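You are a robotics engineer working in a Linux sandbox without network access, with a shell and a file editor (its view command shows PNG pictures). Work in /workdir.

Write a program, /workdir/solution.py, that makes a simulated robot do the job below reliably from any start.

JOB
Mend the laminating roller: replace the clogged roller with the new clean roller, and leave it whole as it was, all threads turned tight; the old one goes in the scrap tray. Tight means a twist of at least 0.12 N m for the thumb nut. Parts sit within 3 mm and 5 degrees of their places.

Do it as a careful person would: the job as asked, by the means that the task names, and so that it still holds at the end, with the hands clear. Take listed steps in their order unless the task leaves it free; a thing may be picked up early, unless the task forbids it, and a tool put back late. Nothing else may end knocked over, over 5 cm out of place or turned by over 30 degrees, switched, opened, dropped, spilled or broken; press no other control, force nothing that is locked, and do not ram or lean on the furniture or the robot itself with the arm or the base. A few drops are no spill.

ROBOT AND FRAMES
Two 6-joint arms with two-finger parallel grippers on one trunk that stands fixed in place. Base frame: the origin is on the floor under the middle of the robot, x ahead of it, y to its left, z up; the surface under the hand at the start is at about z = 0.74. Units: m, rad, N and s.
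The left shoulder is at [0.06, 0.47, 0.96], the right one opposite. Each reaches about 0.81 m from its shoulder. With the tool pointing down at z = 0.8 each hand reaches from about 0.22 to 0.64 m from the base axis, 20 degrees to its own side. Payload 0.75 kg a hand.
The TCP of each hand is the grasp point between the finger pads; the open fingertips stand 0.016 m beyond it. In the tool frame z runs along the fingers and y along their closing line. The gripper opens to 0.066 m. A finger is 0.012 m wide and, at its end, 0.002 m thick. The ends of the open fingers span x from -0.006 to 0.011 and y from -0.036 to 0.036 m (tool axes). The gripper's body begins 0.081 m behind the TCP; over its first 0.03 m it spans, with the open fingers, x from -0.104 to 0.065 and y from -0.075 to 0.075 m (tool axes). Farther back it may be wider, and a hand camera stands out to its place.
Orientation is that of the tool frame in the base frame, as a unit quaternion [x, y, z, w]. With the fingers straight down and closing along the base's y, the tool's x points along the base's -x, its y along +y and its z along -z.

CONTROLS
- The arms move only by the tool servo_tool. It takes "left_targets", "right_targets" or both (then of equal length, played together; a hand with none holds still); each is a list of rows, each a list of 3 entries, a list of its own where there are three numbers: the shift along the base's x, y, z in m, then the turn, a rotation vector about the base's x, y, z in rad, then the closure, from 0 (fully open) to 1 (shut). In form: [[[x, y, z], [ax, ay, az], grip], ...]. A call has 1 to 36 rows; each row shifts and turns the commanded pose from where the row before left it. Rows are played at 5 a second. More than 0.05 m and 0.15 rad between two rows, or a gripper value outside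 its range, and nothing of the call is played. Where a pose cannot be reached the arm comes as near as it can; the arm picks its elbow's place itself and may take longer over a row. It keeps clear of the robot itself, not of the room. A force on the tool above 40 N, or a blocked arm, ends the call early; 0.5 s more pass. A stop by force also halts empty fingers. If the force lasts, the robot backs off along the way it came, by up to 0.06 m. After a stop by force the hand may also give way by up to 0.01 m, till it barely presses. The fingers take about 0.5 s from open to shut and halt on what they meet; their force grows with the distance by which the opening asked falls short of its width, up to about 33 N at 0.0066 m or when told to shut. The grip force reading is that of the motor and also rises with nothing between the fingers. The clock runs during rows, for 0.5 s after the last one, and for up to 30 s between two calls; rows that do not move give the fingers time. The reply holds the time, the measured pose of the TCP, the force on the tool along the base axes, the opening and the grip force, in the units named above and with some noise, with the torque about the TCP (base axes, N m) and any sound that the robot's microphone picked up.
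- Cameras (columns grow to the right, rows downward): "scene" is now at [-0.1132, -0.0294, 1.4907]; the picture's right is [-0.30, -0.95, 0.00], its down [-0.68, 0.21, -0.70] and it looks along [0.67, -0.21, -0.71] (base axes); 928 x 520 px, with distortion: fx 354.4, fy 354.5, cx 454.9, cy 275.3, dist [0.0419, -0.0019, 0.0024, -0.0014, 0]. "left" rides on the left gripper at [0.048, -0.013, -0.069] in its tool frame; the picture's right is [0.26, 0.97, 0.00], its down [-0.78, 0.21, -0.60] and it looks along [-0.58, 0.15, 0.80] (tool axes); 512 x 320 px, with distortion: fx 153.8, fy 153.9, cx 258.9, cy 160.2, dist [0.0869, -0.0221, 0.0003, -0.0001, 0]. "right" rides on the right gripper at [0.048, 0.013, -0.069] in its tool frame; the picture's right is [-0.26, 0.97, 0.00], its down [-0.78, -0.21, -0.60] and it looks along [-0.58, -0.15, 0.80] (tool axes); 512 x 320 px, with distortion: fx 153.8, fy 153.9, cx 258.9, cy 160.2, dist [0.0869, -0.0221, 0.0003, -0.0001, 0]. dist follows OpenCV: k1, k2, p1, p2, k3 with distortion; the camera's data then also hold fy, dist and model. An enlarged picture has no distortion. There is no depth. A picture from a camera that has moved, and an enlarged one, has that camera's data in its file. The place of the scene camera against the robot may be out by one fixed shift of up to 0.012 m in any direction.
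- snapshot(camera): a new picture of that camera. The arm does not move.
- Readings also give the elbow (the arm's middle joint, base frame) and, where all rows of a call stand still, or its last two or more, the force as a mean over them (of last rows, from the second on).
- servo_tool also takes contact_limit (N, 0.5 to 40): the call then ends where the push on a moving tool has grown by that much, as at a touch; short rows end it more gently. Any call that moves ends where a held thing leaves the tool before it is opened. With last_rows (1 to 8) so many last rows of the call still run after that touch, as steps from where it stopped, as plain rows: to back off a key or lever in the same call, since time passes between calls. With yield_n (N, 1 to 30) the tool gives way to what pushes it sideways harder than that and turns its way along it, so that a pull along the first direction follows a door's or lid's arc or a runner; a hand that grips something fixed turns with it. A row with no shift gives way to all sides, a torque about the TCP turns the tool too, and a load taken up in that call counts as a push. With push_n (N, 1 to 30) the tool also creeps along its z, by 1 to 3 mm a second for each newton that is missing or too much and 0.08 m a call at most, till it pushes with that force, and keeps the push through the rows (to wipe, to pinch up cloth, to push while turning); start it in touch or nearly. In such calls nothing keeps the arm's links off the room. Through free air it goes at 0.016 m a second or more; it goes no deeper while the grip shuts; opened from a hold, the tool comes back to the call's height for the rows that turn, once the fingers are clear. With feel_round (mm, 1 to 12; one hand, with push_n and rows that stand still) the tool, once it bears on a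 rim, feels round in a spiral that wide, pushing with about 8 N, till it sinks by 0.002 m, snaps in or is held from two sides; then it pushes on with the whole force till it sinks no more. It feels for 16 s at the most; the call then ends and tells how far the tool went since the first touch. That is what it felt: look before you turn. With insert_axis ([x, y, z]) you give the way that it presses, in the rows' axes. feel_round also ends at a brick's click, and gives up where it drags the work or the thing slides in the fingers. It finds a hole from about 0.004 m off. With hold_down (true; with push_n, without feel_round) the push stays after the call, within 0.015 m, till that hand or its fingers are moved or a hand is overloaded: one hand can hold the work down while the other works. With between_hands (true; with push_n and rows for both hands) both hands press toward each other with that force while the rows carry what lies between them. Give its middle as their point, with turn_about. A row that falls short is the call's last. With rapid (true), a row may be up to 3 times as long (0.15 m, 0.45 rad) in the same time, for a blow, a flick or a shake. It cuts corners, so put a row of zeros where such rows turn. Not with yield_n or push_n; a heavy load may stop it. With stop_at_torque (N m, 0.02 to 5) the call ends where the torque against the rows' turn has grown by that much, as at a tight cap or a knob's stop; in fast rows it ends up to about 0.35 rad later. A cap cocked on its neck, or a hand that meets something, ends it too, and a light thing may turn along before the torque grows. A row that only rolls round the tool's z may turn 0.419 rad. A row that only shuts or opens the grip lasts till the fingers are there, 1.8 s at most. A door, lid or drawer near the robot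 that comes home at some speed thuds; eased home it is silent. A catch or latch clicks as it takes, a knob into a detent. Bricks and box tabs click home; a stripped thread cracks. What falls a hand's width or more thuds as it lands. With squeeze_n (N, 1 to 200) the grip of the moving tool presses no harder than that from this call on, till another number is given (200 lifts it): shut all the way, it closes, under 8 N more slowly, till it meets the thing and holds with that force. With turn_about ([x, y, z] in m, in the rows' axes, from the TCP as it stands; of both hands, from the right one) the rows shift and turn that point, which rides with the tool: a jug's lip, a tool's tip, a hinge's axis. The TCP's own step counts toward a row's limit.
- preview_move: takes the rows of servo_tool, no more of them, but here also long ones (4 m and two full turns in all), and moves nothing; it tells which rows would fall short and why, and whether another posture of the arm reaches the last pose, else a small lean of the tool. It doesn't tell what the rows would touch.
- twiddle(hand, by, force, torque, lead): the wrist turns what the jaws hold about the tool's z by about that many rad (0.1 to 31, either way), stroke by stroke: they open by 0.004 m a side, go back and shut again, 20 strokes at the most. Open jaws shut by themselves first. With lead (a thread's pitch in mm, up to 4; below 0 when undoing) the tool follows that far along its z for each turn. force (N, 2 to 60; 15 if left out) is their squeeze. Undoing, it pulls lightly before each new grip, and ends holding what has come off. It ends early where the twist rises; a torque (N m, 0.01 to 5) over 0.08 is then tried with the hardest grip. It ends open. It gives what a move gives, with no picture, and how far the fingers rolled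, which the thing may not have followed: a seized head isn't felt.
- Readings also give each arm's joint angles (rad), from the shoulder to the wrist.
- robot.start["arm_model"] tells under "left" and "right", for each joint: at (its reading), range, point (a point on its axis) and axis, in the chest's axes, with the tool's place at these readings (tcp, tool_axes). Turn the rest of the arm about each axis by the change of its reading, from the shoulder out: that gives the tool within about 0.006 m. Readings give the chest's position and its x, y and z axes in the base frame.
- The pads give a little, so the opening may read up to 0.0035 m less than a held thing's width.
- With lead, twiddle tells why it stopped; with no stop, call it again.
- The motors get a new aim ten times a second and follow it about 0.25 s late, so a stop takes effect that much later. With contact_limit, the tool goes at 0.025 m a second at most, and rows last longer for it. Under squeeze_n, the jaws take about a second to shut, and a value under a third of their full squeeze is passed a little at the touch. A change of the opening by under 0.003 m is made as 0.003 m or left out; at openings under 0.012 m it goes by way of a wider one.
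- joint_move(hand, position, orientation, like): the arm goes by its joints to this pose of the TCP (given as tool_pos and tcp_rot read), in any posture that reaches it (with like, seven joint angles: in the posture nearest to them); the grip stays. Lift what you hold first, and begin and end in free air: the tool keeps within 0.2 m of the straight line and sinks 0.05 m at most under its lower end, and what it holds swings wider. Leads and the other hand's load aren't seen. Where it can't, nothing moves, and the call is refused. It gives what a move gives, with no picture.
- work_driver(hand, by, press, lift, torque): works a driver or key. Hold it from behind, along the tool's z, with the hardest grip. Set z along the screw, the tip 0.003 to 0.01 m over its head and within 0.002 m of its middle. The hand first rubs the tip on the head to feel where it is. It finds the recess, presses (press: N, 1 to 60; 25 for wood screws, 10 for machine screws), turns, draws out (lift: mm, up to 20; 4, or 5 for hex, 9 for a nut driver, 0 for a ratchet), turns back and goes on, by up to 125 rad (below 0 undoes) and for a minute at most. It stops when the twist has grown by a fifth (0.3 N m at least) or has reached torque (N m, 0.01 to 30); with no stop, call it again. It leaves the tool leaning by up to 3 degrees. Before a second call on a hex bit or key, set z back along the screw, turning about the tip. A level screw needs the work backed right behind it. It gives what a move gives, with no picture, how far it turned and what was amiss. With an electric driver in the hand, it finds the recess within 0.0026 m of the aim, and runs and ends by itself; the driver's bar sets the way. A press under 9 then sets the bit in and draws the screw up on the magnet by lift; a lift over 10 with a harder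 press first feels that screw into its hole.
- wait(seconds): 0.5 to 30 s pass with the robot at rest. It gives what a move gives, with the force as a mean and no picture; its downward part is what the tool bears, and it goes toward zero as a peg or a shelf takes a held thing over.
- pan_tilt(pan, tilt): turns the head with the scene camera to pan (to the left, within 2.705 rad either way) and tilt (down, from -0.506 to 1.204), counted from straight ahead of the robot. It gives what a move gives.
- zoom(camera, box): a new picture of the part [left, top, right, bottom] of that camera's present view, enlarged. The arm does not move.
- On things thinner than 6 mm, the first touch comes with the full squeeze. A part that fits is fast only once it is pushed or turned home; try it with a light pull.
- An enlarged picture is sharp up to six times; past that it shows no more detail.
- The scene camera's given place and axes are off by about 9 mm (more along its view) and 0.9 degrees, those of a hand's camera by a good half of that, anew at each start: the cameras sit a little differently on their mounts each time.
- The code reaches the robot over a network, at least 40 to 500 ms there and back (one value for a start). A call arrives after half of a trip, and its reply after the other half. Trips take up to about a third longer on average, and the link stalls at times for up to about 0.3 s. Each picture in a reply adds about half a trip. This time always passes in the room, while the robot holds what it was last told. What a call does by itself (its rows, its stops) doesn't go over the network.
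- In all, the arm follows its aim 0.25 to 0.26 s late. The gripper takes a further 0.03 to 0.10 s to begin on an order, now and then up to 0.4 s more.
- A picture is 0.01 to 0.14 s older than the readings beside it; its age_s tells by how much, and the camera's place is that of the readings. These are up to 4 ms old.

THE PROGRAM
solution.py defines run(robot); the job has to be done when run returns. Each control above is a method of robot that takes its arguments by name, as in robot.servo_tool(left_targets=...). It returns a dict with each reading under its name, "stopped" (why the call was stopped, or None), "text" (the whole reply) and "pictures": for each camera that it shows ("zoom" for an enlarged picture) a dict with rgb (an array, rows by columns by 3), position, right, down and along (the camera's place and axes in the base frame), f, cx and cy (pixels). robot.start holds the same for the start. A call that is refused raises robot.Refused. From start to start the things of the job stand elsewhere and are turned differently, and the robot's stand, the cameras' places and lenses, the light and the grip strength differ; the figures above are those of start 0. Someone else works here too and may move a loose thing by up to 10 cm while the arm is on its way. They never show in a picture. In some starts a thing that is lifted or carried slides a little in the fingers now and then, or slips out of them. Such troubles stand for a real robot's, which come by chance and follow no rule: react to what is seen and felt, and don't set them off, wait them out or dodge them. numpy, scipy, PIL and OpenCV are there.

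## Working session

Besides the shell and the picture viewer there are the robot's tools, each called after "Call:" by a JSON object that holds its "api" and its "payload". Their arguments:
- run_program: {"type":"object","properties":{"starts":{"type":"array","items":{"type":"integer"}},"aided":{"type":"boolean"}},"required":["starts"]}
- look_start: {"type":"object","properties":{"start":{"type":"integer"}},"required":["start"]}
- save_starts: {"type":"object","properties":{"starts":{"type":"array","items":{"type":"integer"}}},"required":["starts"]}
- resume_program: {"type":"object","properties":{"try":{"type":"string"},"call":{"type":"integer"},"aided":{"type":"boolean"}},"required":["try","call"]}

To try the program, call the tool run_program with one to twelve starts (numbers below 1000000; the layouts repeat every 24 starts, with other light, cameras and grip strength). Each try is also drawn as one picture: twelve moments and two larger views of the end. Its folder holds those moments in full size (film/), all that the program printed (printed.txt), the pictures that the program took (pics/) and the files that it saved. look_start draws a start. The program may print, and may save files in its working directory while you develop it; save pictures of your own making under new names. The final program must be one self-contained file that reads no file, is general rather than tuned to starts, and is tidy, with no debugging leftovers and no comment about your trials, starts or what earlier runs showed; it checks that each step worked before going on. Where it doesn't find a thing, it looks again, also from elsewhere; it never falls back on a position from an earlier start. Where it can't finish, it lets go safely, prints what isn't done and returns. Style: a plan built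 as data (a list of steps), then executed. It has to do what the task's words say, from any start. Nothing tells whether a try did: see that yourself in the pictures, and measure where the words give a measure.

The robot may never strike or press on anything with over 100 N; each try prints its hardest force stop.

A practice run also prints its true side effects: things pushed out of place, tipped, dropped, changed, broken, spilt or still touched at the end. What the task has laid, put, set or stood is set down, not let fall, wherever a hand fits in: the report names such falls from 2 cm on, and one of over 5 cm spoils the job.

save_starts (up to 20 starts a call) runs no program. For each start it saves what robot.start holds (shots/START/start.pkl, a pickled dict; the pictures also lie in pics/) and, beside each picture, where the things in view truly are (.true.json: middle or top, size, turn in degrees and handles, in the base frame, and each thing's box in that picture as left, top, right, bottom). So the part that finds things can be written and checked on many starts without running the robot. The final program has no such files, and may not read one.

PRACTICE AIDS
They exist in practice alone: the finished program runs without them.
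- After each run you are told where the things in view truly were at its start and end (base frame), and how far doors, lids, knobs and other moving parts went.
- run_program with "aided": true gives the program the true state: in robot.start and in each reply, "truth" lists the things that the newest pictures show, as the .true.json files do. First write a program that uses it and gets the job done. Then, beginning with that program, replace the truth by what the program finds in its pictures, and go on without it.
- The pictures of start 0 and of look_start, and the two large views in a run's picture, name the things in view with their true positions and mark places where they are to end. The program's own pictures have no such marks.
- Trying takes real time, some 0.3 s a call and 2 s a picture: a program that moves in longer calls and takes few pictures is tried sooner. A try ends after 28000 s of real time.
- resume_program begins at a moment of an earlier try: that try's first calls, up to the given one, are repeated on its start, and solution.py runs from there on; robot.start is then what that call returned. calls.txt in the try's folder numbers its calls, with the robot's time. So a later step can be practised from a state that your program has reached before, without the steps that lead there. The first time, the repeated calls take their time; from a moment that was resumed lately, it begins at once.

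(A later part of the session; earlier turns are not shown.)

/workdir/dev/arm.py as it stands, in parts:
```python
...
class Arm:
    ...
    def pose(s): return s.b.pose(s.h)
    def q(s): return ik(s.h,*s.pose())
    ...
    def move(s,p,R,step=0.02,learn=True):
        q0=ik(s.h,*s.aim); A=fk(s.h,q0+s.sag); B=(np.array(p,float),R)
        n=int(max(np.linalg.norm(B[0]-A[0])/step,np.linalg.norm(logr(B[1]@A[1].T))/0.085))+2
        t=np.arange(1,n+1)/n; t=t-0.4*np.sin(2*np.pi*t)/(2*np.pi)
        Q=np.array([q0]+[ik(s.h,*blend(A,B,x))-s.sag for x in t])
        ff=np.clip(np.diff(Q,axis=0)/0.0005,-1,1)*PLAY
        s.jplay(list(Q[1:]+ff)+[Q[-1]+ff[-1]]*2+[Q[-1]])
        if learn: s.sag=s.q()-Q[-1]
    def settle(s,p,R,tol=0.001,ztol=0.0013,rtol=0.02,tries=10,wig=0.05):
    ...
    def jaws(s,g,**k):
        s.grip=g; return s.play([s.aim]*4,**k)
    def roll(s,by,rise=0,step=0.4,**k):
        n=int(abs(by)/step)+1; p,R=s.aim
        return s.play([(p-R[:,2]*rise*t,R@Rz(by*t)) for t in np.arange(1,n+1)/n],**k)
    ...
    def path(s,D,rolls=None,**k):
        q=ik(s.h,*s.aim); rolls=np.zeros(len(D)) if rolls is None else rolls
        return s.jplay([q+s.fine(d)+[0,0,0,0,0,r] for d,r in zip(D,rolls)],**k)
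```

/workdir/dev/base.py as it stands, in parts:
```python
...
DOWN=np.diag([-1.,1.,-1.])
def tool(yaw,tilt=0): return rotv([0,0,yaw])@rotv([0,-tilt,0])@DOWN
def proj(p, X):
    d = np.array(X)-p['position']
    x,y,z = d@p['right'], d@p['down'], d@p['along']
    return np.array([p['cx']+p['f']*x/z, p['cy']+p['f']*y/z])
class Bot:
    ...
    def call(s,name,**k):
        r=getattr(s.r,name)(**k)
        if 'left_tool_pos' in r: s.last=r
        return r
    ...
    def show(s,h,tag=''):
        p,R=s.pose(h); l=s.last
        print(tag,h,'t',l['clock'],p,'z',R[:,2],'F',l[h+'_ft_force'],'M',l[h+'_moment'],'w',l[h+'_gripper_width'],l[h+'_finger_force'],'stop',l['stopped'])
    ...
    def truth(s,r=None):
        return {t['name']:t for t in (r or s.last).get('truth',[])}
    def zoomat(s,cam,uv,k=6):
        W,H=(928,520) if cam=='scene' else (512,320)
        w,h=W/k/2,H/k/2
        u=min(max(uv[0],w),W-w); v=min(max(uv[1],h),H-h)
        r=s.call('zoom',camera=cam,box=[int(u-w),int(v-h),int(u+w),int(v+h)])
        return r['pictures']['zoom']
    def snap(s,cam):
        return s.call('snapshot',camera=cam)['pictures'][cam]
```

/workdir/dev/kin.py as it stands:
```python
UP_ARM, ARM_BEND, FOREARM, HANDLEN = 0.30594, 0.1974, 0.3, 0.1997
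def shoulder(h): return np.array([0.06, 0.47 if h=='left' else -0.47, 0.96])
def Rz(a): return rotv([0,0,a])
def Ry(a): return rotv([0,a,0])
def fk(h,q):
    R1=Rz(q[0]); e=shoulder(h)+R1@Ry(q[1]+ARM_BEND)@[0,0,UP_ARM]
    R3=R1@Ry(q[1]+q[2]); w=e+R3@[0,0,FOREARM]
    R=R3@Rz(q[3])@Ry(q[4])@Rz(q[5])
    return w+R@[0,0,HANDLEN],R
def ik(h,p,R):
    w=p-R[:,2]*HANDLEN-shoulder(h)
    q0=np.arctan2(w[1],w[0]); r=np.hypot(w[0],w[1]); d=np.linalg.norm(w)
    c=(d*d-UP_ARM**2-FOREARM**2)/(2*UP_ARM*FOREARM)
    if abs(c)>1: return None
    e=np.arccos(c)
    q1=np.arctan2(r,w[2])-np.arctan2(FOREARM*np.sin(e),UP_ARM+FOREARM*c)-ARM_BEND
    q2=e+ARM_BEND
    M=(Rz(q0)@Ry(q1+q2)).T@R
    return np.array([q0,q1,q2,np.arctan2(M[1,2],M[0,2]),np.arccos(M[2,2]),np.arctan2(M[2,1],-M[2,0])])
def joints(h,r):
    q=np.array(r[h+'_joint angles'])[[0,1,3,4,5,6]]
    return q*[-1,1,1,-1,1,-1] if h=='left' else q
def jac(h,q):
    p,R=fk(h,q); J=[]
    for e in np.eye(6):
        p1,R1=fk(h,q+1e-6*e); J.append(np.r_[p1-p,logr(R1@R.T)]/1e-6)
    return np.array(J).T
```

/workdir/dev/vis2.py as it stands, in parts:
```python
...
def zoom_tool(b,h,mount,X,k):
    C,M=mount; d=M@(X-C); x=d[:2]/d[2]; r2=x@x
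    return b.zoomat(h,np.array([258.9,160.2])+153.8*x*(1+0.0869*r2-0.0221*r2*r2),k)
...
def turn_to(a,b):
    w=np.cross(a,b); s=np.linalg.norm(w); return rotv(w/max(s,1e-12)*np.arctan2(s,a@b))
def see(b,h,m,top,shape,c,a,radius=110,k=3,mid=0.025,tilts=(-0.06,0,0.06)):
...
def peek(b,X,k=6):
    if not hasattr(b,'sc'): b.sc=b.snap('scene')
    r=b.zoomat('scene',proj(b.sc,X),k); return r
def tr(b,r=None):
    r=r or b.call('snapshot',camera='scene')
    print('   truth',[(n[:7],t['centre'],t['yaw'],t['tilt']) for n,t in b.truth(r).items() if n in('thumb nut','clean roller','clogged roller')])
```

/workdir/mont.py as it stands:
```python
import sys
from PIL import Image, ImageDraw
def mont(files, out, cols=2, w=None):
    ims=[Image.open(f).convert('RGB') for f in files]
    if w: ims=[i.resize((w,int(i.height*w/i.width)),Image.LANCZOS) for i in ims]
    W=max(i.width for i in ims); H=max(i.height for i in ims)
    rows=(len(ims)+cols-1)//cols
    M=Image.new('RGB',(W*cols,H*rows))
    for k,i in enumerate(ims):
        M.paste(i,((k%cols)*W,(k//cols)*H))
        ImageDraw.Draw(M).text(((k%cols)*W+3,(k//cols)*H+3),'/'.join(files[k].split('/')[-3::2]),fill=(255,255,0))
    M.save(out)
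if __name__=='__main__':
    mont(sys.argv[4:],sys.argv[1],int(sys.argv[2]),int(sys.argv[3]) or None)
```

```bash
cd /workdir; cat runs/020_start1/printed.txt | cut -c1-400 | head -30
```

```text
STOPPED stopped in row 3 (right hand): it sank and bears again, or is held from two sides; the commanded pose is now the measured one
[0 0] from [1.2 0.9 9.4] to [ 0.5 -0.5 -0.7] [1.3, 1.2, 2.6] 6.7 ['chest position: [-0.0002, 0.0002, 0.9601]', 'chest axes: [[1.0, 0.0, 0.0001], [0.0, 1.0, 0.0], [-0.0001, 0.0, 1.0]]', 'head pan, tilt: [0.0, 0.852]', 'stopped in row 3 (right hand): it sank and bears again, or is held from two sides; the commanded pose is now the measured one']
   after [ 0.4 -0.5 -0.7] [1.2, 2.2, 2.0] 0
   sag [ 2.3 29.5 13.7 -2.1 -3.1 -5.2]
STOPPED stopped in row 3 (right hand): it sank and bears again, or is held from two sides; the commanded pose is now the measured one
[1.5 0. ] from [1.2 0.8 8.5] to [ 0.6 -0.4 -0.7] [4.6, 5.1, 5.0] 7.1 ['chest position: [-0.0002, 0.0002, 0.9601]', 'chest axes: [[1.0, 0.0, 0.0001], [0.0, 1.0, 0.0], [-0.0001, 0.0, 1.0]]', 'head pan, tilt: [0.0, 0.852]', 'stopped in row 3 (right hand): it sank and bears again, or is held from two sides; the commanded pose is now the measured one']
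   after [ 0.6 -0.4 -0.7] [2.2, 4.8, 4.4] 0
   sag [ -0.1  40.2  24.7  -4.5  -8.9 -11.1]
STOPPED stopped in row 3 (right hand): it sank and bears again, or is held from two sides; the commanded pose is now the measured one
[3. 0.] from [2.8 1.2 8.7] to [ 0.2 -0.6 -1. ] [1.3, 1.3, 3.1] 7.2 ['chest position: [-0.0002, 0.0002, 0.9601]', 'chest axes: [[1.0, 0.0, 0.0001], [0.0, 1.0, 0.0], [-0.0001, 0.0, 1.0]]', 'head pan, tilt: [0.0, 0.852]', 'stopped in row 3 (right hand): it sank and bears again, or is held from two sides; the commanded pose is now the measured one']
   after [ 0.2 -0.7 -1. ] [0.9, 2.4, 2.1] 0
   sag [ -0.6  21.6  28.2  -5.5 -10.8  -8.5]
STOPPED stopped in row 3 (right hand): it sank and bears again, or is held from two sides; the commanded pose is now the measured one
[4. 0.] from [ 3.8 -0.3  8.1] to [12.3 10.2 -8.2] [5.6, 6.6, 5.5] 16.9 ['chest position: [-0.0002, 0.0002, 0.9601]', 'chest axes: [[1.0, 0.0, 0.0001], [0.0, 1.0, 0.0], [-0.0001, 0.0, 1.0]]', 'head pan, tilt: [0.0, 0.852]', 'stopped in row 3 (right hand): it sank and bears again, or is held from two sides; the commanded pose is now the measured one']
   after [12.5 10.5 -8.2] [3.8, 4.2, 2.5] 5
   sag [ -1.6  40.5   9.7  -6.    3.3 -13.8]
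STOPPED stopped in row 3 (right hand): it sank and bears again, or is held from two sides; the commanded pose is now the measured one
[0. 2.] from [-0.6  2.9  7.1] to [-0.3 -0.5 -1.3] [1.4, 2.4, 3.1] 6.4 ['chest position: [-0.0002, 0.0002, 0.9601]', 'chest axes: [[1.0, 0.0, 0.0001], [0.0, 1.0, 0.0001], [-0.0001, -0.0001, 1.0]]', 'head pan, tilt: [0.0, 0.852]', 'stopped in row 3 (right hand): it sank and bears again, or is held from two sides; the commanded pose is now the measured one']
   after [-0.3 -0.5 -1.3] [2.1, 2.7, 3.0] 0
   sag [ -0.1  24.6  52.4  -4.  -18.2 -28.7]
[ 0. -3.] from [-0.2 -1.9  7.7] to [-0.3 -0.5 -1.7] [-9.7, -14.3, 9.1] 18.0 ['chest position: [-0.0004, 0.0, 0.9601]', 'chest axes: [[1.0, 0.0, 0.0003], [0.0, 1.0, 0.0002], [-0.0003, -0.0002, 1.0]]', 'head pan, tilt: [0.0, 0.852]']
   after [-0.3 -0.5 -1.7] [-9.0, -16.2, 10.0] 0
   sag [  6.5  45.3  67.5  -8.4 -54.8 -20.8]
STOPPED stopped in row 3 (right hand): it sank and bears again, or is held from two sides; the commanded pose is now the measured one
[-3.  0.] from [-3.5  0.7  7. ] to [-0.1 -0.6 -1.9] [4.6, 6.2, 4.4] 11.6 ['chest position: [-0.0002, 0.0002, 0.9601]', 'chest axes: [[1.0, 0.0, 0.0001], [0.0, 1.0, 0.0], [-0.0001, 0.0, 1.0]]', 'head pan, tilt: [0.0, 0.852]', 'stopped in row 3 (right hand): it sank and bears again, or is held from two sides; the commanded pose is now the measured one']
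   after [-0.1 -0.6 -1.9] [4.6, 5.2, 4.3] 0
   sag [ 25.3  47.   78.1  -1.3 -54.5 -30.8]
STOPPED stopped in row 3 (right hand): it sank and bears again, or is held from two sides; the commanded pose is now the measured one
[0.  4.5] from [0.3 5.3 8.4] to [ 4.8 17.4 -8.6] [4.8, 7.4, 4.4] 19.0 ['chest position: [-0.0002, 0.0002, 0.9601]', 'chest axes: [[1.0, 0.0, 0.0001], [0.0, 1.0, 0.0], [-0.0001, 0.0, 1.0]]', 'head pan, tilt: [0.0, 0.852]', 'stopped in row 3 (right hand): it sank and bears again, or is held from two sides; the commanded pose is now the measured one']
   after [ 4.8 17.4 -8.6] [4.6, 5.4, 3.2] 1
```

```bash
cd /workdir
cat > dev/e12.py <<'E'
ROLLER=[('top',0.0125,0,0,50),('side',0.0125,0.002,0.073,40),('bottom',0.0125,0.075,0,50)]
def run(robot):
    b=Bot(robot); np.set_printoptions(precision=2)
    h,m,N,a,R,aim,sag,N0,yaw=pickle.load(open('/workdir/runs/016_start1/state.pkl','rb'))
    A=Arm(b,h); A.aim=aim; A.sag=sag; A.grip=1.; Z=np.array([0,0,1.])
    b.call('wait',seconds=0.5); A.sag=A.q()-ik(h,*A.aim)
    E=turn_to(a,Z); p,R=A.pose(); R=E.T@tool(yaw)
    A.move(p+Z*0.03,A.pose()[1]); A.roll(2.6)
    S=np.array([0.31,-0.10,0.74+0.014+0.003])
    A.move(S+Z*0.13,R); A.move(S+Z*0.012,R); b.show(h,'above')
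    for i in range(8):
        A.move(S+Z*(0.009-0.003*i),R,learn=False); print('down',(A.pose()[0]-S)*1000,b.last[h+'_ft_force'])
    A.jaws(0.5); A.move(S+Z*0.13,R); tr(b)
    T=np.array([0.4275,-0.034,0.8455]); R=E.T@tool(yaw,0.6); A.jaws(0.2)
    A.move(T+Z*0.05-R[:,2]*0.02,R)
    A.move(T-Z*0.03-R[:,2]*0.045,R); b.snap(h)
    T,a=see(b,h,m,ROLLER,ROLLER,T,a,k=2,mid=0.04,radius=70); E=turn_to(a,Z); R=E.T@tool(yaw,0.6)
    G=T-a*0.03-R[:,0]*0.002
    A.move(G,R); A.settle(G,R)
    T,a=see(b,h,m,ROLLER,ROLLER,T,a,k=2,mid=0.04,radius=30); E=turn_to(a,Z); R=E.T@tool(yaw,0.6)
    G=T-a*0.03-R[:,0]*0.002; A.settle(G,R)
    A.jaws(1); b.show(h,'shut'); G=A.pose()[0]
    see(b,h,m,ROLLER,ROLLER,T,a,k=2,mid=0.04,radius=20)
    for i in range(1,6):
        A.move(G+Z*0.02*i,R,step=0.005); print('up',(A.pose()[0]-G)*1000,b.last[h+'_ft_force'],b.last[h+'_moment'])
    tr(b); b.snap(h)
    T2,a2=see(b,h,m,ROLLER,ROLLER,T+Z*0.1,a,k=2,mid=0.06,radius=20)
    p,R1=A.pose(); zoom_tool(b,h,m,R1.T@(T2-a2*0.085-p),5); peek(b,N0)
    pickle.dump((h,m,T,a,R,G,A.aim,A.sag,N0,yaw),open('state.pkl','wb'))
E
cat dev/base.py dev/kin.py dev/vis.py dev/vis2.py dev/arm.py dev/e12.py > solution.py
```

```text
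(no output)
```

Call:
{"api": "resume_program", "payload": {"try": "016_start1", "call": 98, "aided": true}}

```text
start 1: the program ran to its end; ended at 208 s after 43 calls; force stops 0; side effects: lr clogged is still touched; picture: runs/021_start1/film.png
truly, at the start (base frame, m): clean roller middle [0.544, 0.01, 0.777], turned 169.0 degrees; thumb nut middle [0.425, -0.03, 0.853], turned -90.0 degrees; clogged roller middle [0.425, -0.03, 0.807], turned -90.0 degrees; scrap top [0.35, 0.09, 0.744], turned -90.0 degrees; scrap tray middle [0.35, 0.09, 0.756], turned -90.0 degrees; roller stand middle [0.515, 0.09, 0.755], turned -90.0 degrees; roller leaflet middle [0.691, -0.135, 0.873], turned -94.0 degrees; silicone cup middle [0.305, -0.49, 0.77], turned -90.0 degrees; gasket middle [0.465, -0.455, 0.749], turned -90.0 degrees
truly, at the end (base frame, m): clean roller middle [0.544, 0.01, 0.777], turned 169.0 degrees; thumb nut middle [0.307, -0.094, 0.747], turned -2.0 degrees; clogged roller middle [0.42, -0.029, 0.907], turned -93.0 degrees; scrap top [0.35, 0.09, 0.744], turned -90.0 degrees; scrap tray middle [0.35, 0.09, 0.756], turned -90.0 degrees; roller stand middle [0.515, 0.09, 0.755], turned -90.0 degrees; roller leaflet middle [0.691, -0.135, 0.873], turned -94.0 degrees
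above right t 157.1 [ 0.31 -0.1   0.77] z [-0.01 -0.06 -1.  ] F [-0.6, -0.4, -0.1] M [-0.01, -0.05, -0.02] w 0.0226 30.8 stop None
down [ 0.9  1.1 10. ] [0.8, 2.1, -1.1]
down [0.6 0.9 6.7] [-0.1, 0.3, -0.7]
down [0.1 0.2 3.7] [-0.5, -0.3, -0.5]
down [0.2 1.2 3.1] [-1.4, -1.5, 1.9]
down [0.7 1.8 3.1] [-1.9, -4.7, 7.0]
down [1.1 2.1 2.8] [-3.1, -4.5, 12.5]
down [1.9 3.  0.4] [-2.9, -3.8, 13.3]
down [2.2 3.4 0. ] [-5.1, -5.8, 14.6]
   truth [('clean r', [0.544, 0.01, 0.777], 169.0, 0), ('thumb n', [0.307, -0.094, 0.747], -2.0, 0), ('clogged', [0.425, -0.03, 0.807], -90.0, 0)]
see tool [-9.88  1.32 27.66] [-31.59   1.44 -47.78] 0.82 0.88 world [425.52 -31.58 837.86] [-1.75  2.97 57.2 ]
see tool [-15.57   0.91 -27.2 ] [-30.66  -0.12 -48.41] 0.82 0.90 world [424.14 -31.11 840.27] [-3.15  1.54 57.19]
shut right t 195.1 [ 0.43 -0.03  0.81] z [ 0.4   0.42 -0.82] F [-0.6, 0.8, -0.3] M [0.07, -0.01, -0.02] w 0.0236 30.9 stop None
see tool [-18.55  -0.43 -24.92] [-35.77  -0.31 -44.76] 0.85 0.96 world [425.85 -29.25 842.73] [ 0.05  4.3  57.14]
up [ 0.2 -0.6 19.1] [3.4, 4.1, -3.2] [-0.04, -0.02, 0.03]
up [ 0.2 -0.7 40.2] [2.3, 2.0, -1.5] [-0.07, 0.01, 0.02]
up [ 0.2 -1.  58. ] [3.1, 3.6, -3.0] [0.1, -0.15, 0.08]
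up [ 0.4 -0.8 79.7] [2.6, 3.3, -0.1] [-0.07, 0.05, -0.01]
up [-4.   0.4 99.6] [1.1, 1.5, -1.7] [-0.09, 0.0, -0.03]
   truth [('clean r', [0.544, 0.01, 0.777], 169.0, 0), ('thumb n', [0.307, -0.094, 0.747], -2.0, 0), ('clogged', [0.42, -0.029, 0.907], -93.0, 2)]
see tool [-14.57  -0.22 -28.06] [-31.75   0.17 -47.7 ] 0.93 0.93 world [418.5  -32.33 942.62] [-3.42  1.28 57.18]
```

```bash
cd /workdir; cat runs/021_start1/printed.txt | cut -c1-250 | head -16; ls runs/021_start1/pics runs/021_start1 | tail -40 | tr '\n' ' '; tail -2 runs/021_start1/calls.txt
```

```text
above right t 157.1 [ 0.31 -0.1   0.77] z [-0.01 -0.06 -1.  ] F [-0.6, -0.4, -0.1] M [-0.01, -0.05, -0.02] w 0.0226 30.8 stop None
down [ 0.9  1.1 10. ] [0.8, 2.1, -1.1]
down [0.6 0.9 6.7] [-0.1, 0.3, -0.7]
down [0.1 0.2 3.7] [-0.5, -0.3, -0.5]
down [0.2 1.2 3.1] [-1.4, -1.5, 1.9]
down [0.7 1.8 3.1] [-1.9, -4.7, 7.0]
down [1.1 2.1 2.8] [-3.1, -4.5, 12.5]
down [1.9 3.  0.4] [-2.9, -3.8, 13.3]
down [2.2 3.4 0. ] [-5.1, -5.8, 14.6]
   truth [('clean r', [0.544, 0.01, 0.777], 169.0, 0), ('thumb n', [0.307, -0.094, 0.747], -2.0, 0), ('clogged', [0.425, -0.03, 0.807], -90.0, 0)]
see tool [-9.88  1.32 27.66] [-31.59   1.44 -47.78] 0.82 0.88 world [425.52 -31.58 837.86] [-1.75  2.97 57.2 ]
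see tool [-15.57   0.91 -27.2 ] [-30.66  -0.12 -48.41] 0.82 0.90 world [424.14 -31.11 840.27] [-3.15  1.54 57.19]
shut right t 195.1 [ 0.43 -0.03  0.81] z [ 0.4   0.42 -0.82] F [-0.6, 0.8, -0.3] M [0.07, -0.01, -0.02] w 0.0236 30.9 stop None
see tool [-18.55  -0.43 -24.92] [-35.77  -0.31 -44.76] 0.85 0.96 world [425.85 -29.25 842.73] [ 0.05  4.3  57.14]
up [ 0.2 -0.6 19.1] [3.4, 4.1, -3.2] [-0.04, -0.02, 0.03]
up [ 0.2 -0.7 40.2] [2.3, 2.0, -1.5] [-0.07, 0.01, 0.02]
runs/021_start1: calls.txt film film.png fit01.png fit02.png fit03.png fit04.png pics printed.txt solution.py state.pkl  runs/021_start1/pics: 119_scene.json 119_scene.png 138_scene.json 138_scene.png 142_right.json 142_right.png 143_zoom.json 143_zoom.png 149_zoom.json 149_zoom.png 156_zoom.json 156_zoom.png 163_scene.json 163_scene.png 164_right.json 164_right.png 165_zoom.json 165_zoom.png 166_zoom.json 166_zoom.png 167_scene.json 167_scene.png 168_zoom.json 168_zoom.png 140 207.8 s snapshot
141 208.0 s zoom
```

```bash
cd /workdir; d=runs/021_start1; python3 mont.py /tmp/p.png 3 600 $d/fit01.png $d/fit02.png $d/fit03.png $d/fit04.png $d/pics/142_right.png $d/pics/164_right.png $d/pics/166_zoom.png $d/pics/168_zoom.png $d/pics/167_scene.png
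```

```text
(no output)
```

View /tmp/p.png

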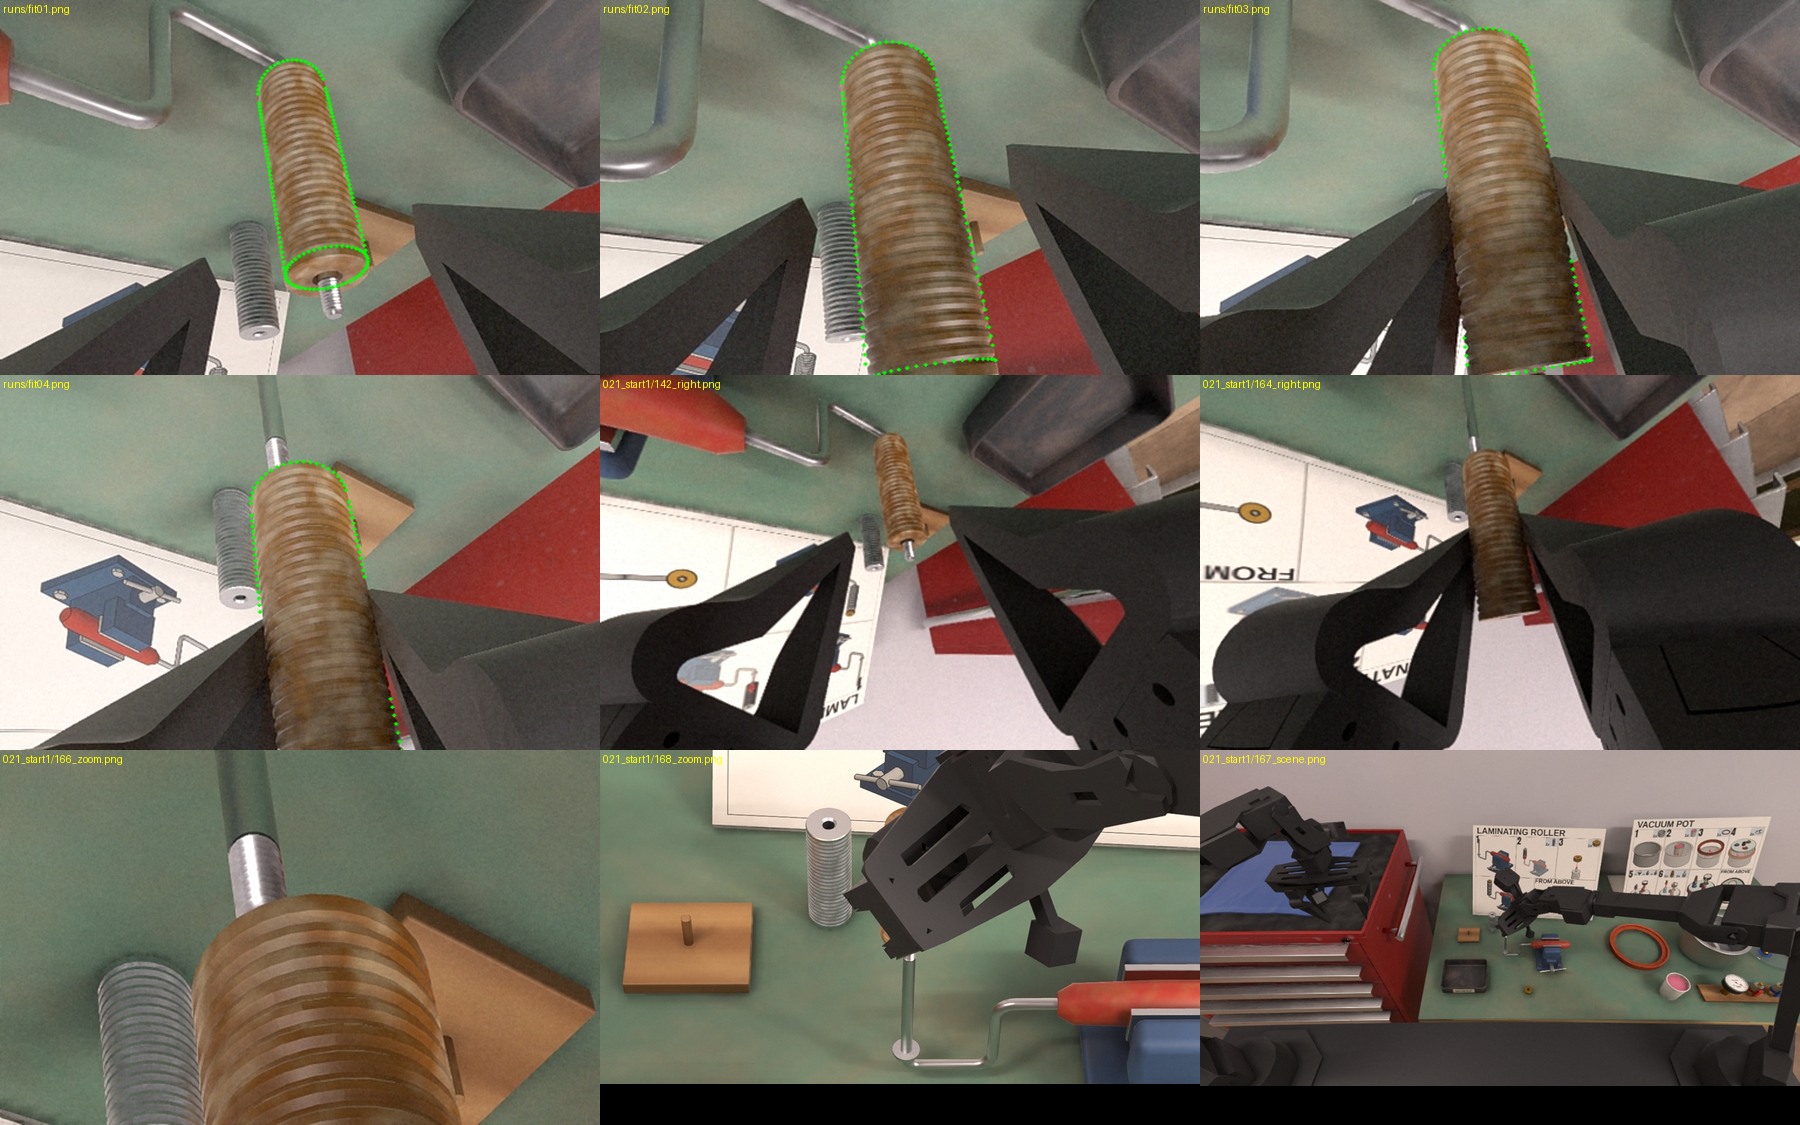

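```bash
cd /workdir
cat > dev/e13.py <<'E'
def run(robot):
    b=Bot(robot); np.set_printoptions(precision=1)
    h,m,T,a,R,G,aim,sag,N0,yaw=pickle.load(open('/workdir/runs/021_start1/state.pkl','rb'))
    A=Arm(b,h); A.aim=aim; A.sag=sag; A.grip=1.; Z=np.array([0,0,1.])
    b.call('wait',seconds=0.5)
    for d in ((0,0),(0.0015,0),(0.003,0),(0,0.0015),(0,0.003),(-0.002,0),(-0.003,0),(0,-0.002),(0,-0.003),(0.002,0.002),(0,0)):
        p=G+[d[0],d[1],0.087]
        A.move(p+Z*0.003,R); A.settle(p+Z*0.003,R,tol=0.0007); p0=A.pose()[0]
        t=b.truth(b.call('snapshot',camera='scene')).get('clogged roller') if d==(0,0) else None
        A.path([-Z*z for z in (0.002,0.004,0.006,0.008,0.010)]); p1=A.pose()[0]; f1=b.last[h+'_ft_force']
        A.move(p-Z*0.010,R,step=0.003,learn=False)
        print(np.array(d)*1000,'from',(p0-G)*1000,'to',(p1-G)*1000,f1,'then',(A.pose()[0]-G)*1000,b.last[h+'_ft_force'],t and (t['centre'],t['tilt']))
        if d==(0,0) and b.last['clock']>260: break
        A.move(p+Z*0.012,R,step=0.005)
    for i in (3,2,1,0,-0.3):
        A.move(G+Z*0.02*i,R,step=0.005,learn=False); print('down',(A.pose()[0]-G)*1000,b.last[h+'_ft_force'],b.last[h+'_moment'])
    tr(b)
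E
cat dev/base.py dev/kin.py dev/vis.py dev/vis2.py dev/arm.py dev/e13.py > solution.py
```

```text
(no output)
```

Call:
{"api": "resume_program", "payload": {"try": "021_start1", "call": 141, "aided": true}}

```text
start 1: the program ran to its end; ended at 340 s after 84 calls; force stops 0; side effects: lr clogged is still touched; picture: runs/022_start1/film.png
truly, at the start (base frame, m): clean roller middle [0.544, 0.01, 0.777], turned 169.0 degrees; thumb nut middle [0.425, -0.03, 0.853], turned -90.0 degrees; clogged roller middle [0.425, -0.03, 0.807], turned -90.0 degrees; scrap top [0.35, 0.09, 0.744], turned -90.0 degrees; scrap tray middle [0.35, 0.09, 0.756], turned -90.0 degrees; roller stand middle [0.515, 0.09, 0.755], turned -90.0 degrees; roller leaflet middle [0.691, -0.135, 0.873], turned -94.0 degrees; silicone cup middle [0.305, -0.49, 0.77], turned -90.0 degrees; gasket middle [0.465, -0.455, 0.749], turned -90.0 degrees
truly, at the end (base frame, m): clean roller middle [0.544, 0.01, 0.777], turned 169.0 degrees; thumb nut middle [0.307, -0.094, 0.747], turned -2.0 degrees; clogged roller middle [0.452, 0.0, 0.828], turned -43.0 degrees; scrap top [0.35, 0.09, 0.744], turned -90.0 degrees; roller stand middle [0.515, 0.09, 0.755], turned -90.0 degrees; scrap tray middle [0.35, 0.09, 0.756], turned -90.0 degrees; roller leaflet middle [0.691, -0.135, 0.873], turned -94.0 degrees; gasket middle [0.465, -0.455, 0.749], turned -90.0 degrees
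[0 0] from [ 0.  -0.4 89.9] to [ 1.3  2.5 87.1] [1.0, 2.2, 3.9] then [ 1.3  3.2 87.2] [-0.9, -0.9, 5.2] ([0.424, -0.03, 0.898], 2)
[1.5 0. ] from [ 1.5 -0.3 90. ] to [ 2.7  2.2 87.1] [1.9, 1.0, 3.9] then [ 3.8  2.6 87.1] [1.1, 0.5, 5.1] None
[3. 0.] from [ 2.9  0.5 91.1] to [ 4.5  2.7 87.1] [2.2, 1.9, 3.6] then [ 5.6  2.5 87.2] [-0.3, -0.4, 2.0] None
[0.  1.5] from [ 0.   0.9 89.6] to [ 2.2  3.4 87. ] [2.7, 1.6, 4.6] then [ 3.   3.8 87.1] [0.8, 0.3, 3.2] None
[0. 3.] from [ 0.   3.5 90.3] to [ 1.6  7.1 87.1] [1.4, 1.9, 3.8] then [ 2.3  7.5 87.2] [0.3, 0.2, 2.6] None
[-2.  0.] from [-1.7 -0.3 90. ] to [-0.3 -0.4 85.1] [0.0, 0.3, 5.5] then [ 0.7 -1.  78.2] [3.2, 2.9, -1.8] None
[-3.  0.] from [-3.2  0.1 89.5] to [-1.7  3.6 87. ] [2.1, 2.8, 3.8] then [-0.9  2.9 86.9] [-0.3, 0.8, 2.7] None
[ 0. -2.] from [ 0.3 -1.6 90.3] to [ 1.8  0.8 86.9] [3.2, 3.6, 2.5] then [ 1.7  0.8 87. ] [0.5, 1.9, 2.9] None
[ 0. -3.] from [-0.3 -3.1 90.2] to [-0.2 -0.9 85.9] [0.3, 0.5, 3.2] then [-0.2 -1.9 79.7] [2.0, 1.7, -1.6] None
[2. 2.] from [ 2.   1.9 90.1] to [ 4.5  5.2 87.4] [1.1, 1.8, 3.3] then [ 5.2  5.3 87.3] [-0.4, 0.3, 2.5] None
[0 0] from [-0.2  0.1 89.8] to [ 2.2  3.  87.1] [2.0, 2.5, 1.0] then [ 2.5  2.7 87. ] [-0.9, -1.7, 1.5] ([0.424, -0.029, 0.897], 1)
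down [ 7.8  8.1 84.7] [2.5, 2.0, 8.2] [-0.07, -0.01, 0.02]
down [13.  13.7 78.2] [4.3, 5.8, 11.4] [0.14, -0.06, 0.0]
down [14.4 16.3 52.4] [13.3, 16.4, 4.2] [0.03, -0.02, -0.03]
down [13.2 14.  25.9] [11.0, 12.2, 2.0] [-0.04, 0.01, 0.02]
down [13.1 13.9 19.5] [12.8, 15.2, -0.3] [0.03, 0.02, -0.05]
   truth [('clean r', [0.544, 0.01, 0.777], 169.0, 0), ('thumb n', [0.307, -0.094, 0.747], -2.0, 0), ('clogged', [0.452, 0.0, 0.828], -44.0, 90)]
```

```bash
cd /workdir
ls runs/008_start0 runs/008_start0/pics; tail -12 runs/008_start0/solution.py; python3 - <<'E'
import json,glob,numpy as np
for s in range(24):
    T={t['name']:t for t in json.load(open(f'shots/{s}/pics/000_scene.true.json'))['things']}
    n=T.get('thumb nut',T.get('clogged roller')); l=T.get('roller leaflet'); st=T.get('roller stand'); tr=T.get('scrap tray'); c=T.get('clean roller')
    f=lambda t:(t and (t['centre'][:2],t['yaw']))
    print(s,f(n),'leaf',f(l),'stand',f(st),'tray',f(tr),'clean',c and c['centre'], [k for k in T if k not in('thumb nut','clogged roller','roller leaflet','roller stand','scrap tray','scrap','clean roller','gasket','silicone cup','rag')])
E
```

```text
runs/008_start0:
calls.txt
film
film.png
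log.pkl
pics
printed.txt
solution.py

runs/008_start0/pics:
000_left.json
000_left.png
000_right.json
000_right.png
000_scene.json
000_scene.png
007_left.json
007_left.png
008_zoom.json
008_zoom.png
009_zoom.json
009_zoom.png
012_zoom.json
012_zoom.png
013_zoom.json
013_zoom.png
015_zoom.json
015_zoom.png
023_right.json
023_right.png
024_zoom.json
024_zoom.png
025_zoom.json
025_zoom.png
027_zoom.json
027_zoom.png
028_zoom.json
028_zoom.png
031_zoom.json
031_zoom.png
        b.to(h,[0.36,0.0 if h=='left' else -0.1,0.93],tool(-0.6*sg))
        for g in (0,0.55,1.0):
            b.rel(h,grip=g,hold=4)
            p,R=b.pose(h); w=b.last[h+'_gripper_width']
            pic=b.snap(h) if g==0 else pic
            if g==0: out.append((h,g,w,p,R,'full',pic))
            for s in ((-1,1) if g<1 else (0,)):
                z=b.zoomat(h,proj(pic,p+R@[0.002,s*w/2,0.004]),4)
                out.append((h,g,w,p,R,s,z))
        b.rel(h,grip=0)
        b.to(h,[0.32,0.25*sg,1.08],tool(0))
    pickle.dump(out,open('log.pkl','wb'))
0 ([0.425, -0.13], -90.0) leaf ([0.677, -0.176], -84.0) stand ([0.515, -0.01], -90.0) tray ([0.35, -0.01], -90.0) clean [0.496, -0.131, 0.777] []
1 ([0.425, -0.03], -90.0) leaf ([0.691, -0.135], -94.0) stand ([0.515, 0.09], -90.0) tray ([0.35, 0.09], -90.0) clean [0.544, 0.01, 0.777] []
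2 ([0.425, 0.07], -90.0) leaf ([0.686, 0.032], -89.0) stand ([0.515, 0.19], -90.0) tray ([0.336, 0.059], -82.0) clean [0.485, 0.034, 0.777] []
3 ([0.425, 0.07], -90.0) leaf ([0.71, 0.072], -91.0) stand ([0.515, 0.19], -90.0) tray ([0.328, 0.09], 96.0) clean [0.493, 0.112, 0.777] []
4 ([0.425, 0.07], -90.0) leaf None stand ([0.515, 0.19], -90.0) tray ([0.546, 0.077], -175.0) clean [0.381, 0.141, 0.777] []
5 ([0.425, -0.03], -90.0) leaf None stand ([0.515, 0.09], -90.0) tray ([0.35, 0.09], -90.0) clean [0.539, 0.0, 0.777] []
6 ([0.475, -0.08], -90.0) leaf ([0.771, -0.171], -87.0) stand ([0.565, 0.04], -90.0) tray ([0.4, 0.04], -90.0) clean [0.399, -0.073, 0.777] []
7 ([0.425, -0.13], -90.0) leaf ([0.694, -0.203], -84.0) stand ([0.515, -0.01], -90.0) tray ([0.35, -0.01], -90.0) clean [0.48, -0.146, 0.777] []
8 ([0.525, -0.13], -90.0) leaf None stand None tray ([0.45, -0.01], -90.0) clean [0.504, -0.181, 0.777] []
9 ([0.425, -0.03], -90.0) leaf ([0.708, -0.038], -85.0) stand ([0.525, 0.108], -67.0) tray ([0.394, 0.074], -171.0) clean [0.568, 0.041, 0.752] []
10 ([0.425, -0.08], -90.0) leaf ([0.696, -0.07], -89.0) stand ([0.515, 0.04], -90.0) tray ([0.35, 0.04], -90.0) clean [0.514, -0.145, 0.777] []
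11 ([0.425, -0.03], -90.0) leaf ([0.723, -0.033], -90.0) stand ([0.515, 0.09], -90.0) tray ([0.35, 0.09], -90.0) clean [0.575, -0.005, 0.777] []
12 ([0.425, 0.07], -90.0) leaf None stand ([0.515, 0.19], -90.0) tray ([0.35, 0.19], -90.0) clean [0.506, 0.054, 0.777] []
13 ([0.425, -0.03], -90.0) leaf ([0.714, -0.068], -92.0) stand ([0.515, 0.09], -90.0) tray ([0.35, 0.09], -90.0) clean [0.541, 0.012, 0.777] []
14 ([0.425, 0.07], -90.0) leaf ([0.712, -0.03], -93.0) stand ([0.515, 0.19], -90.0) tray ([0.35, 0.19], -90.0) clean [0.516, 0.091, 0.777] []
15 ([0.475, -0.08], -90.0) leaf ([0.724, -0.117], -87.0) stand ([0.565, 0.04], -90.0) tray ([0.443, 0.044], -94.0) clean [0.309, -0.167, 0.777] []
16 ([0.425, -0.08], -90.0) leaf ([0.698, -0.139], -92.0) stand ([0.515, 0.04], -90.0) tray ([0.35, 0.04], -90.0) clean [0.297, -0.064, 0.777] []
17 ([0.425, 0.02], -90.0) leaf ([0.701, 0.026], -92.0) stand ([0.515, 0.14], -90.0) tray ([0.35, 0.14], -90.0) clean [0.305, -0.056, 0.777] []
18 ([0.475, -0.08], -90.0) leaf None stand ([0.565, 0.04], -90.0) tray ([0.4, 0.04], -90.0) clean [0.629, 0.111, 0.777] ['top tool chest drawer', 'second tool chest drawer', 'third tool chest drawer']
19 ([0.475, -0.13], -90.0) leaf None stand ([0.565, -0.01], -90.0) tray ([0.4, -0.01], -90.0) clean [0.495, -0.071, 0.777] []
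20 ([0.425, 0.07], -90.0) leaf None stand ([0.515, 0.19], -90.0) tray ([0.543, 0.054], -167.0) clean [0.563, 0.256, 0.777] ['top tool chest drawer']
21 ([0.425, 0.07], -90.0) leaf ([0.708, -0.022], -95.0) stand ([0.515, 0.19], -90.0) tray ([0.35, 0.19], -90.0) clean [0.516, 0.1, 0.777] []
22 ([0.525, -0.13], -90.0) leaf None stand None tray ([0.45, -0.01], -90.0) clean [0.56, 0.055, 0.777] ['top tool chest drawer', 'second tool chest drawer', 'third tool chest drawer']
23 ([0.425, -0.03], -90.0) leaf ([0.692, -0.065], -81.0) stand ([0.515, 0.09], -90.0) tray ([0.35, 0.09], -90.0) clean [0.452, 0.106, 0.777] []
```

```bash
cd /workdir; cat > dev/e14.py <<'E'
def run(robot):
    b=Bot(robot); out={}; print([(robot.start[h+'_tool_pos']) for h in ('left','right')])
    for h,sg in (('left',1),('right',-1)):
        b.call('joint_move',hand=h,position=[0.33,0.47*sg,1.12],orientation=Rot.from_matrix(DOWN).as_quat().tolist())
    b.call('pan_tilt',pan=0,tilt=0.88)
    r=b.call('snapshot',camera='scene'); out['truth']=r['truth']; out['full']=p=r['pictures']['scene']
    P=np.array([proj(p,[x,y,z]) for x,z in ((0.24,0.74),(0.68,0.83)) for y in (-0.34,0.36)])
    c=(P.max(0)+P.min(0))/2; k=min(np.array([928,520])/np.ptp(P,axis=0))
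    out['zoom']=b.zoomat('scene',c,k); print(k)
    pickle.dump(out,open('look.pkl','wb'))
E
cat dev/base.py dev/kin.py dev/e14.py > solution.py
```

```text
(no output)
```

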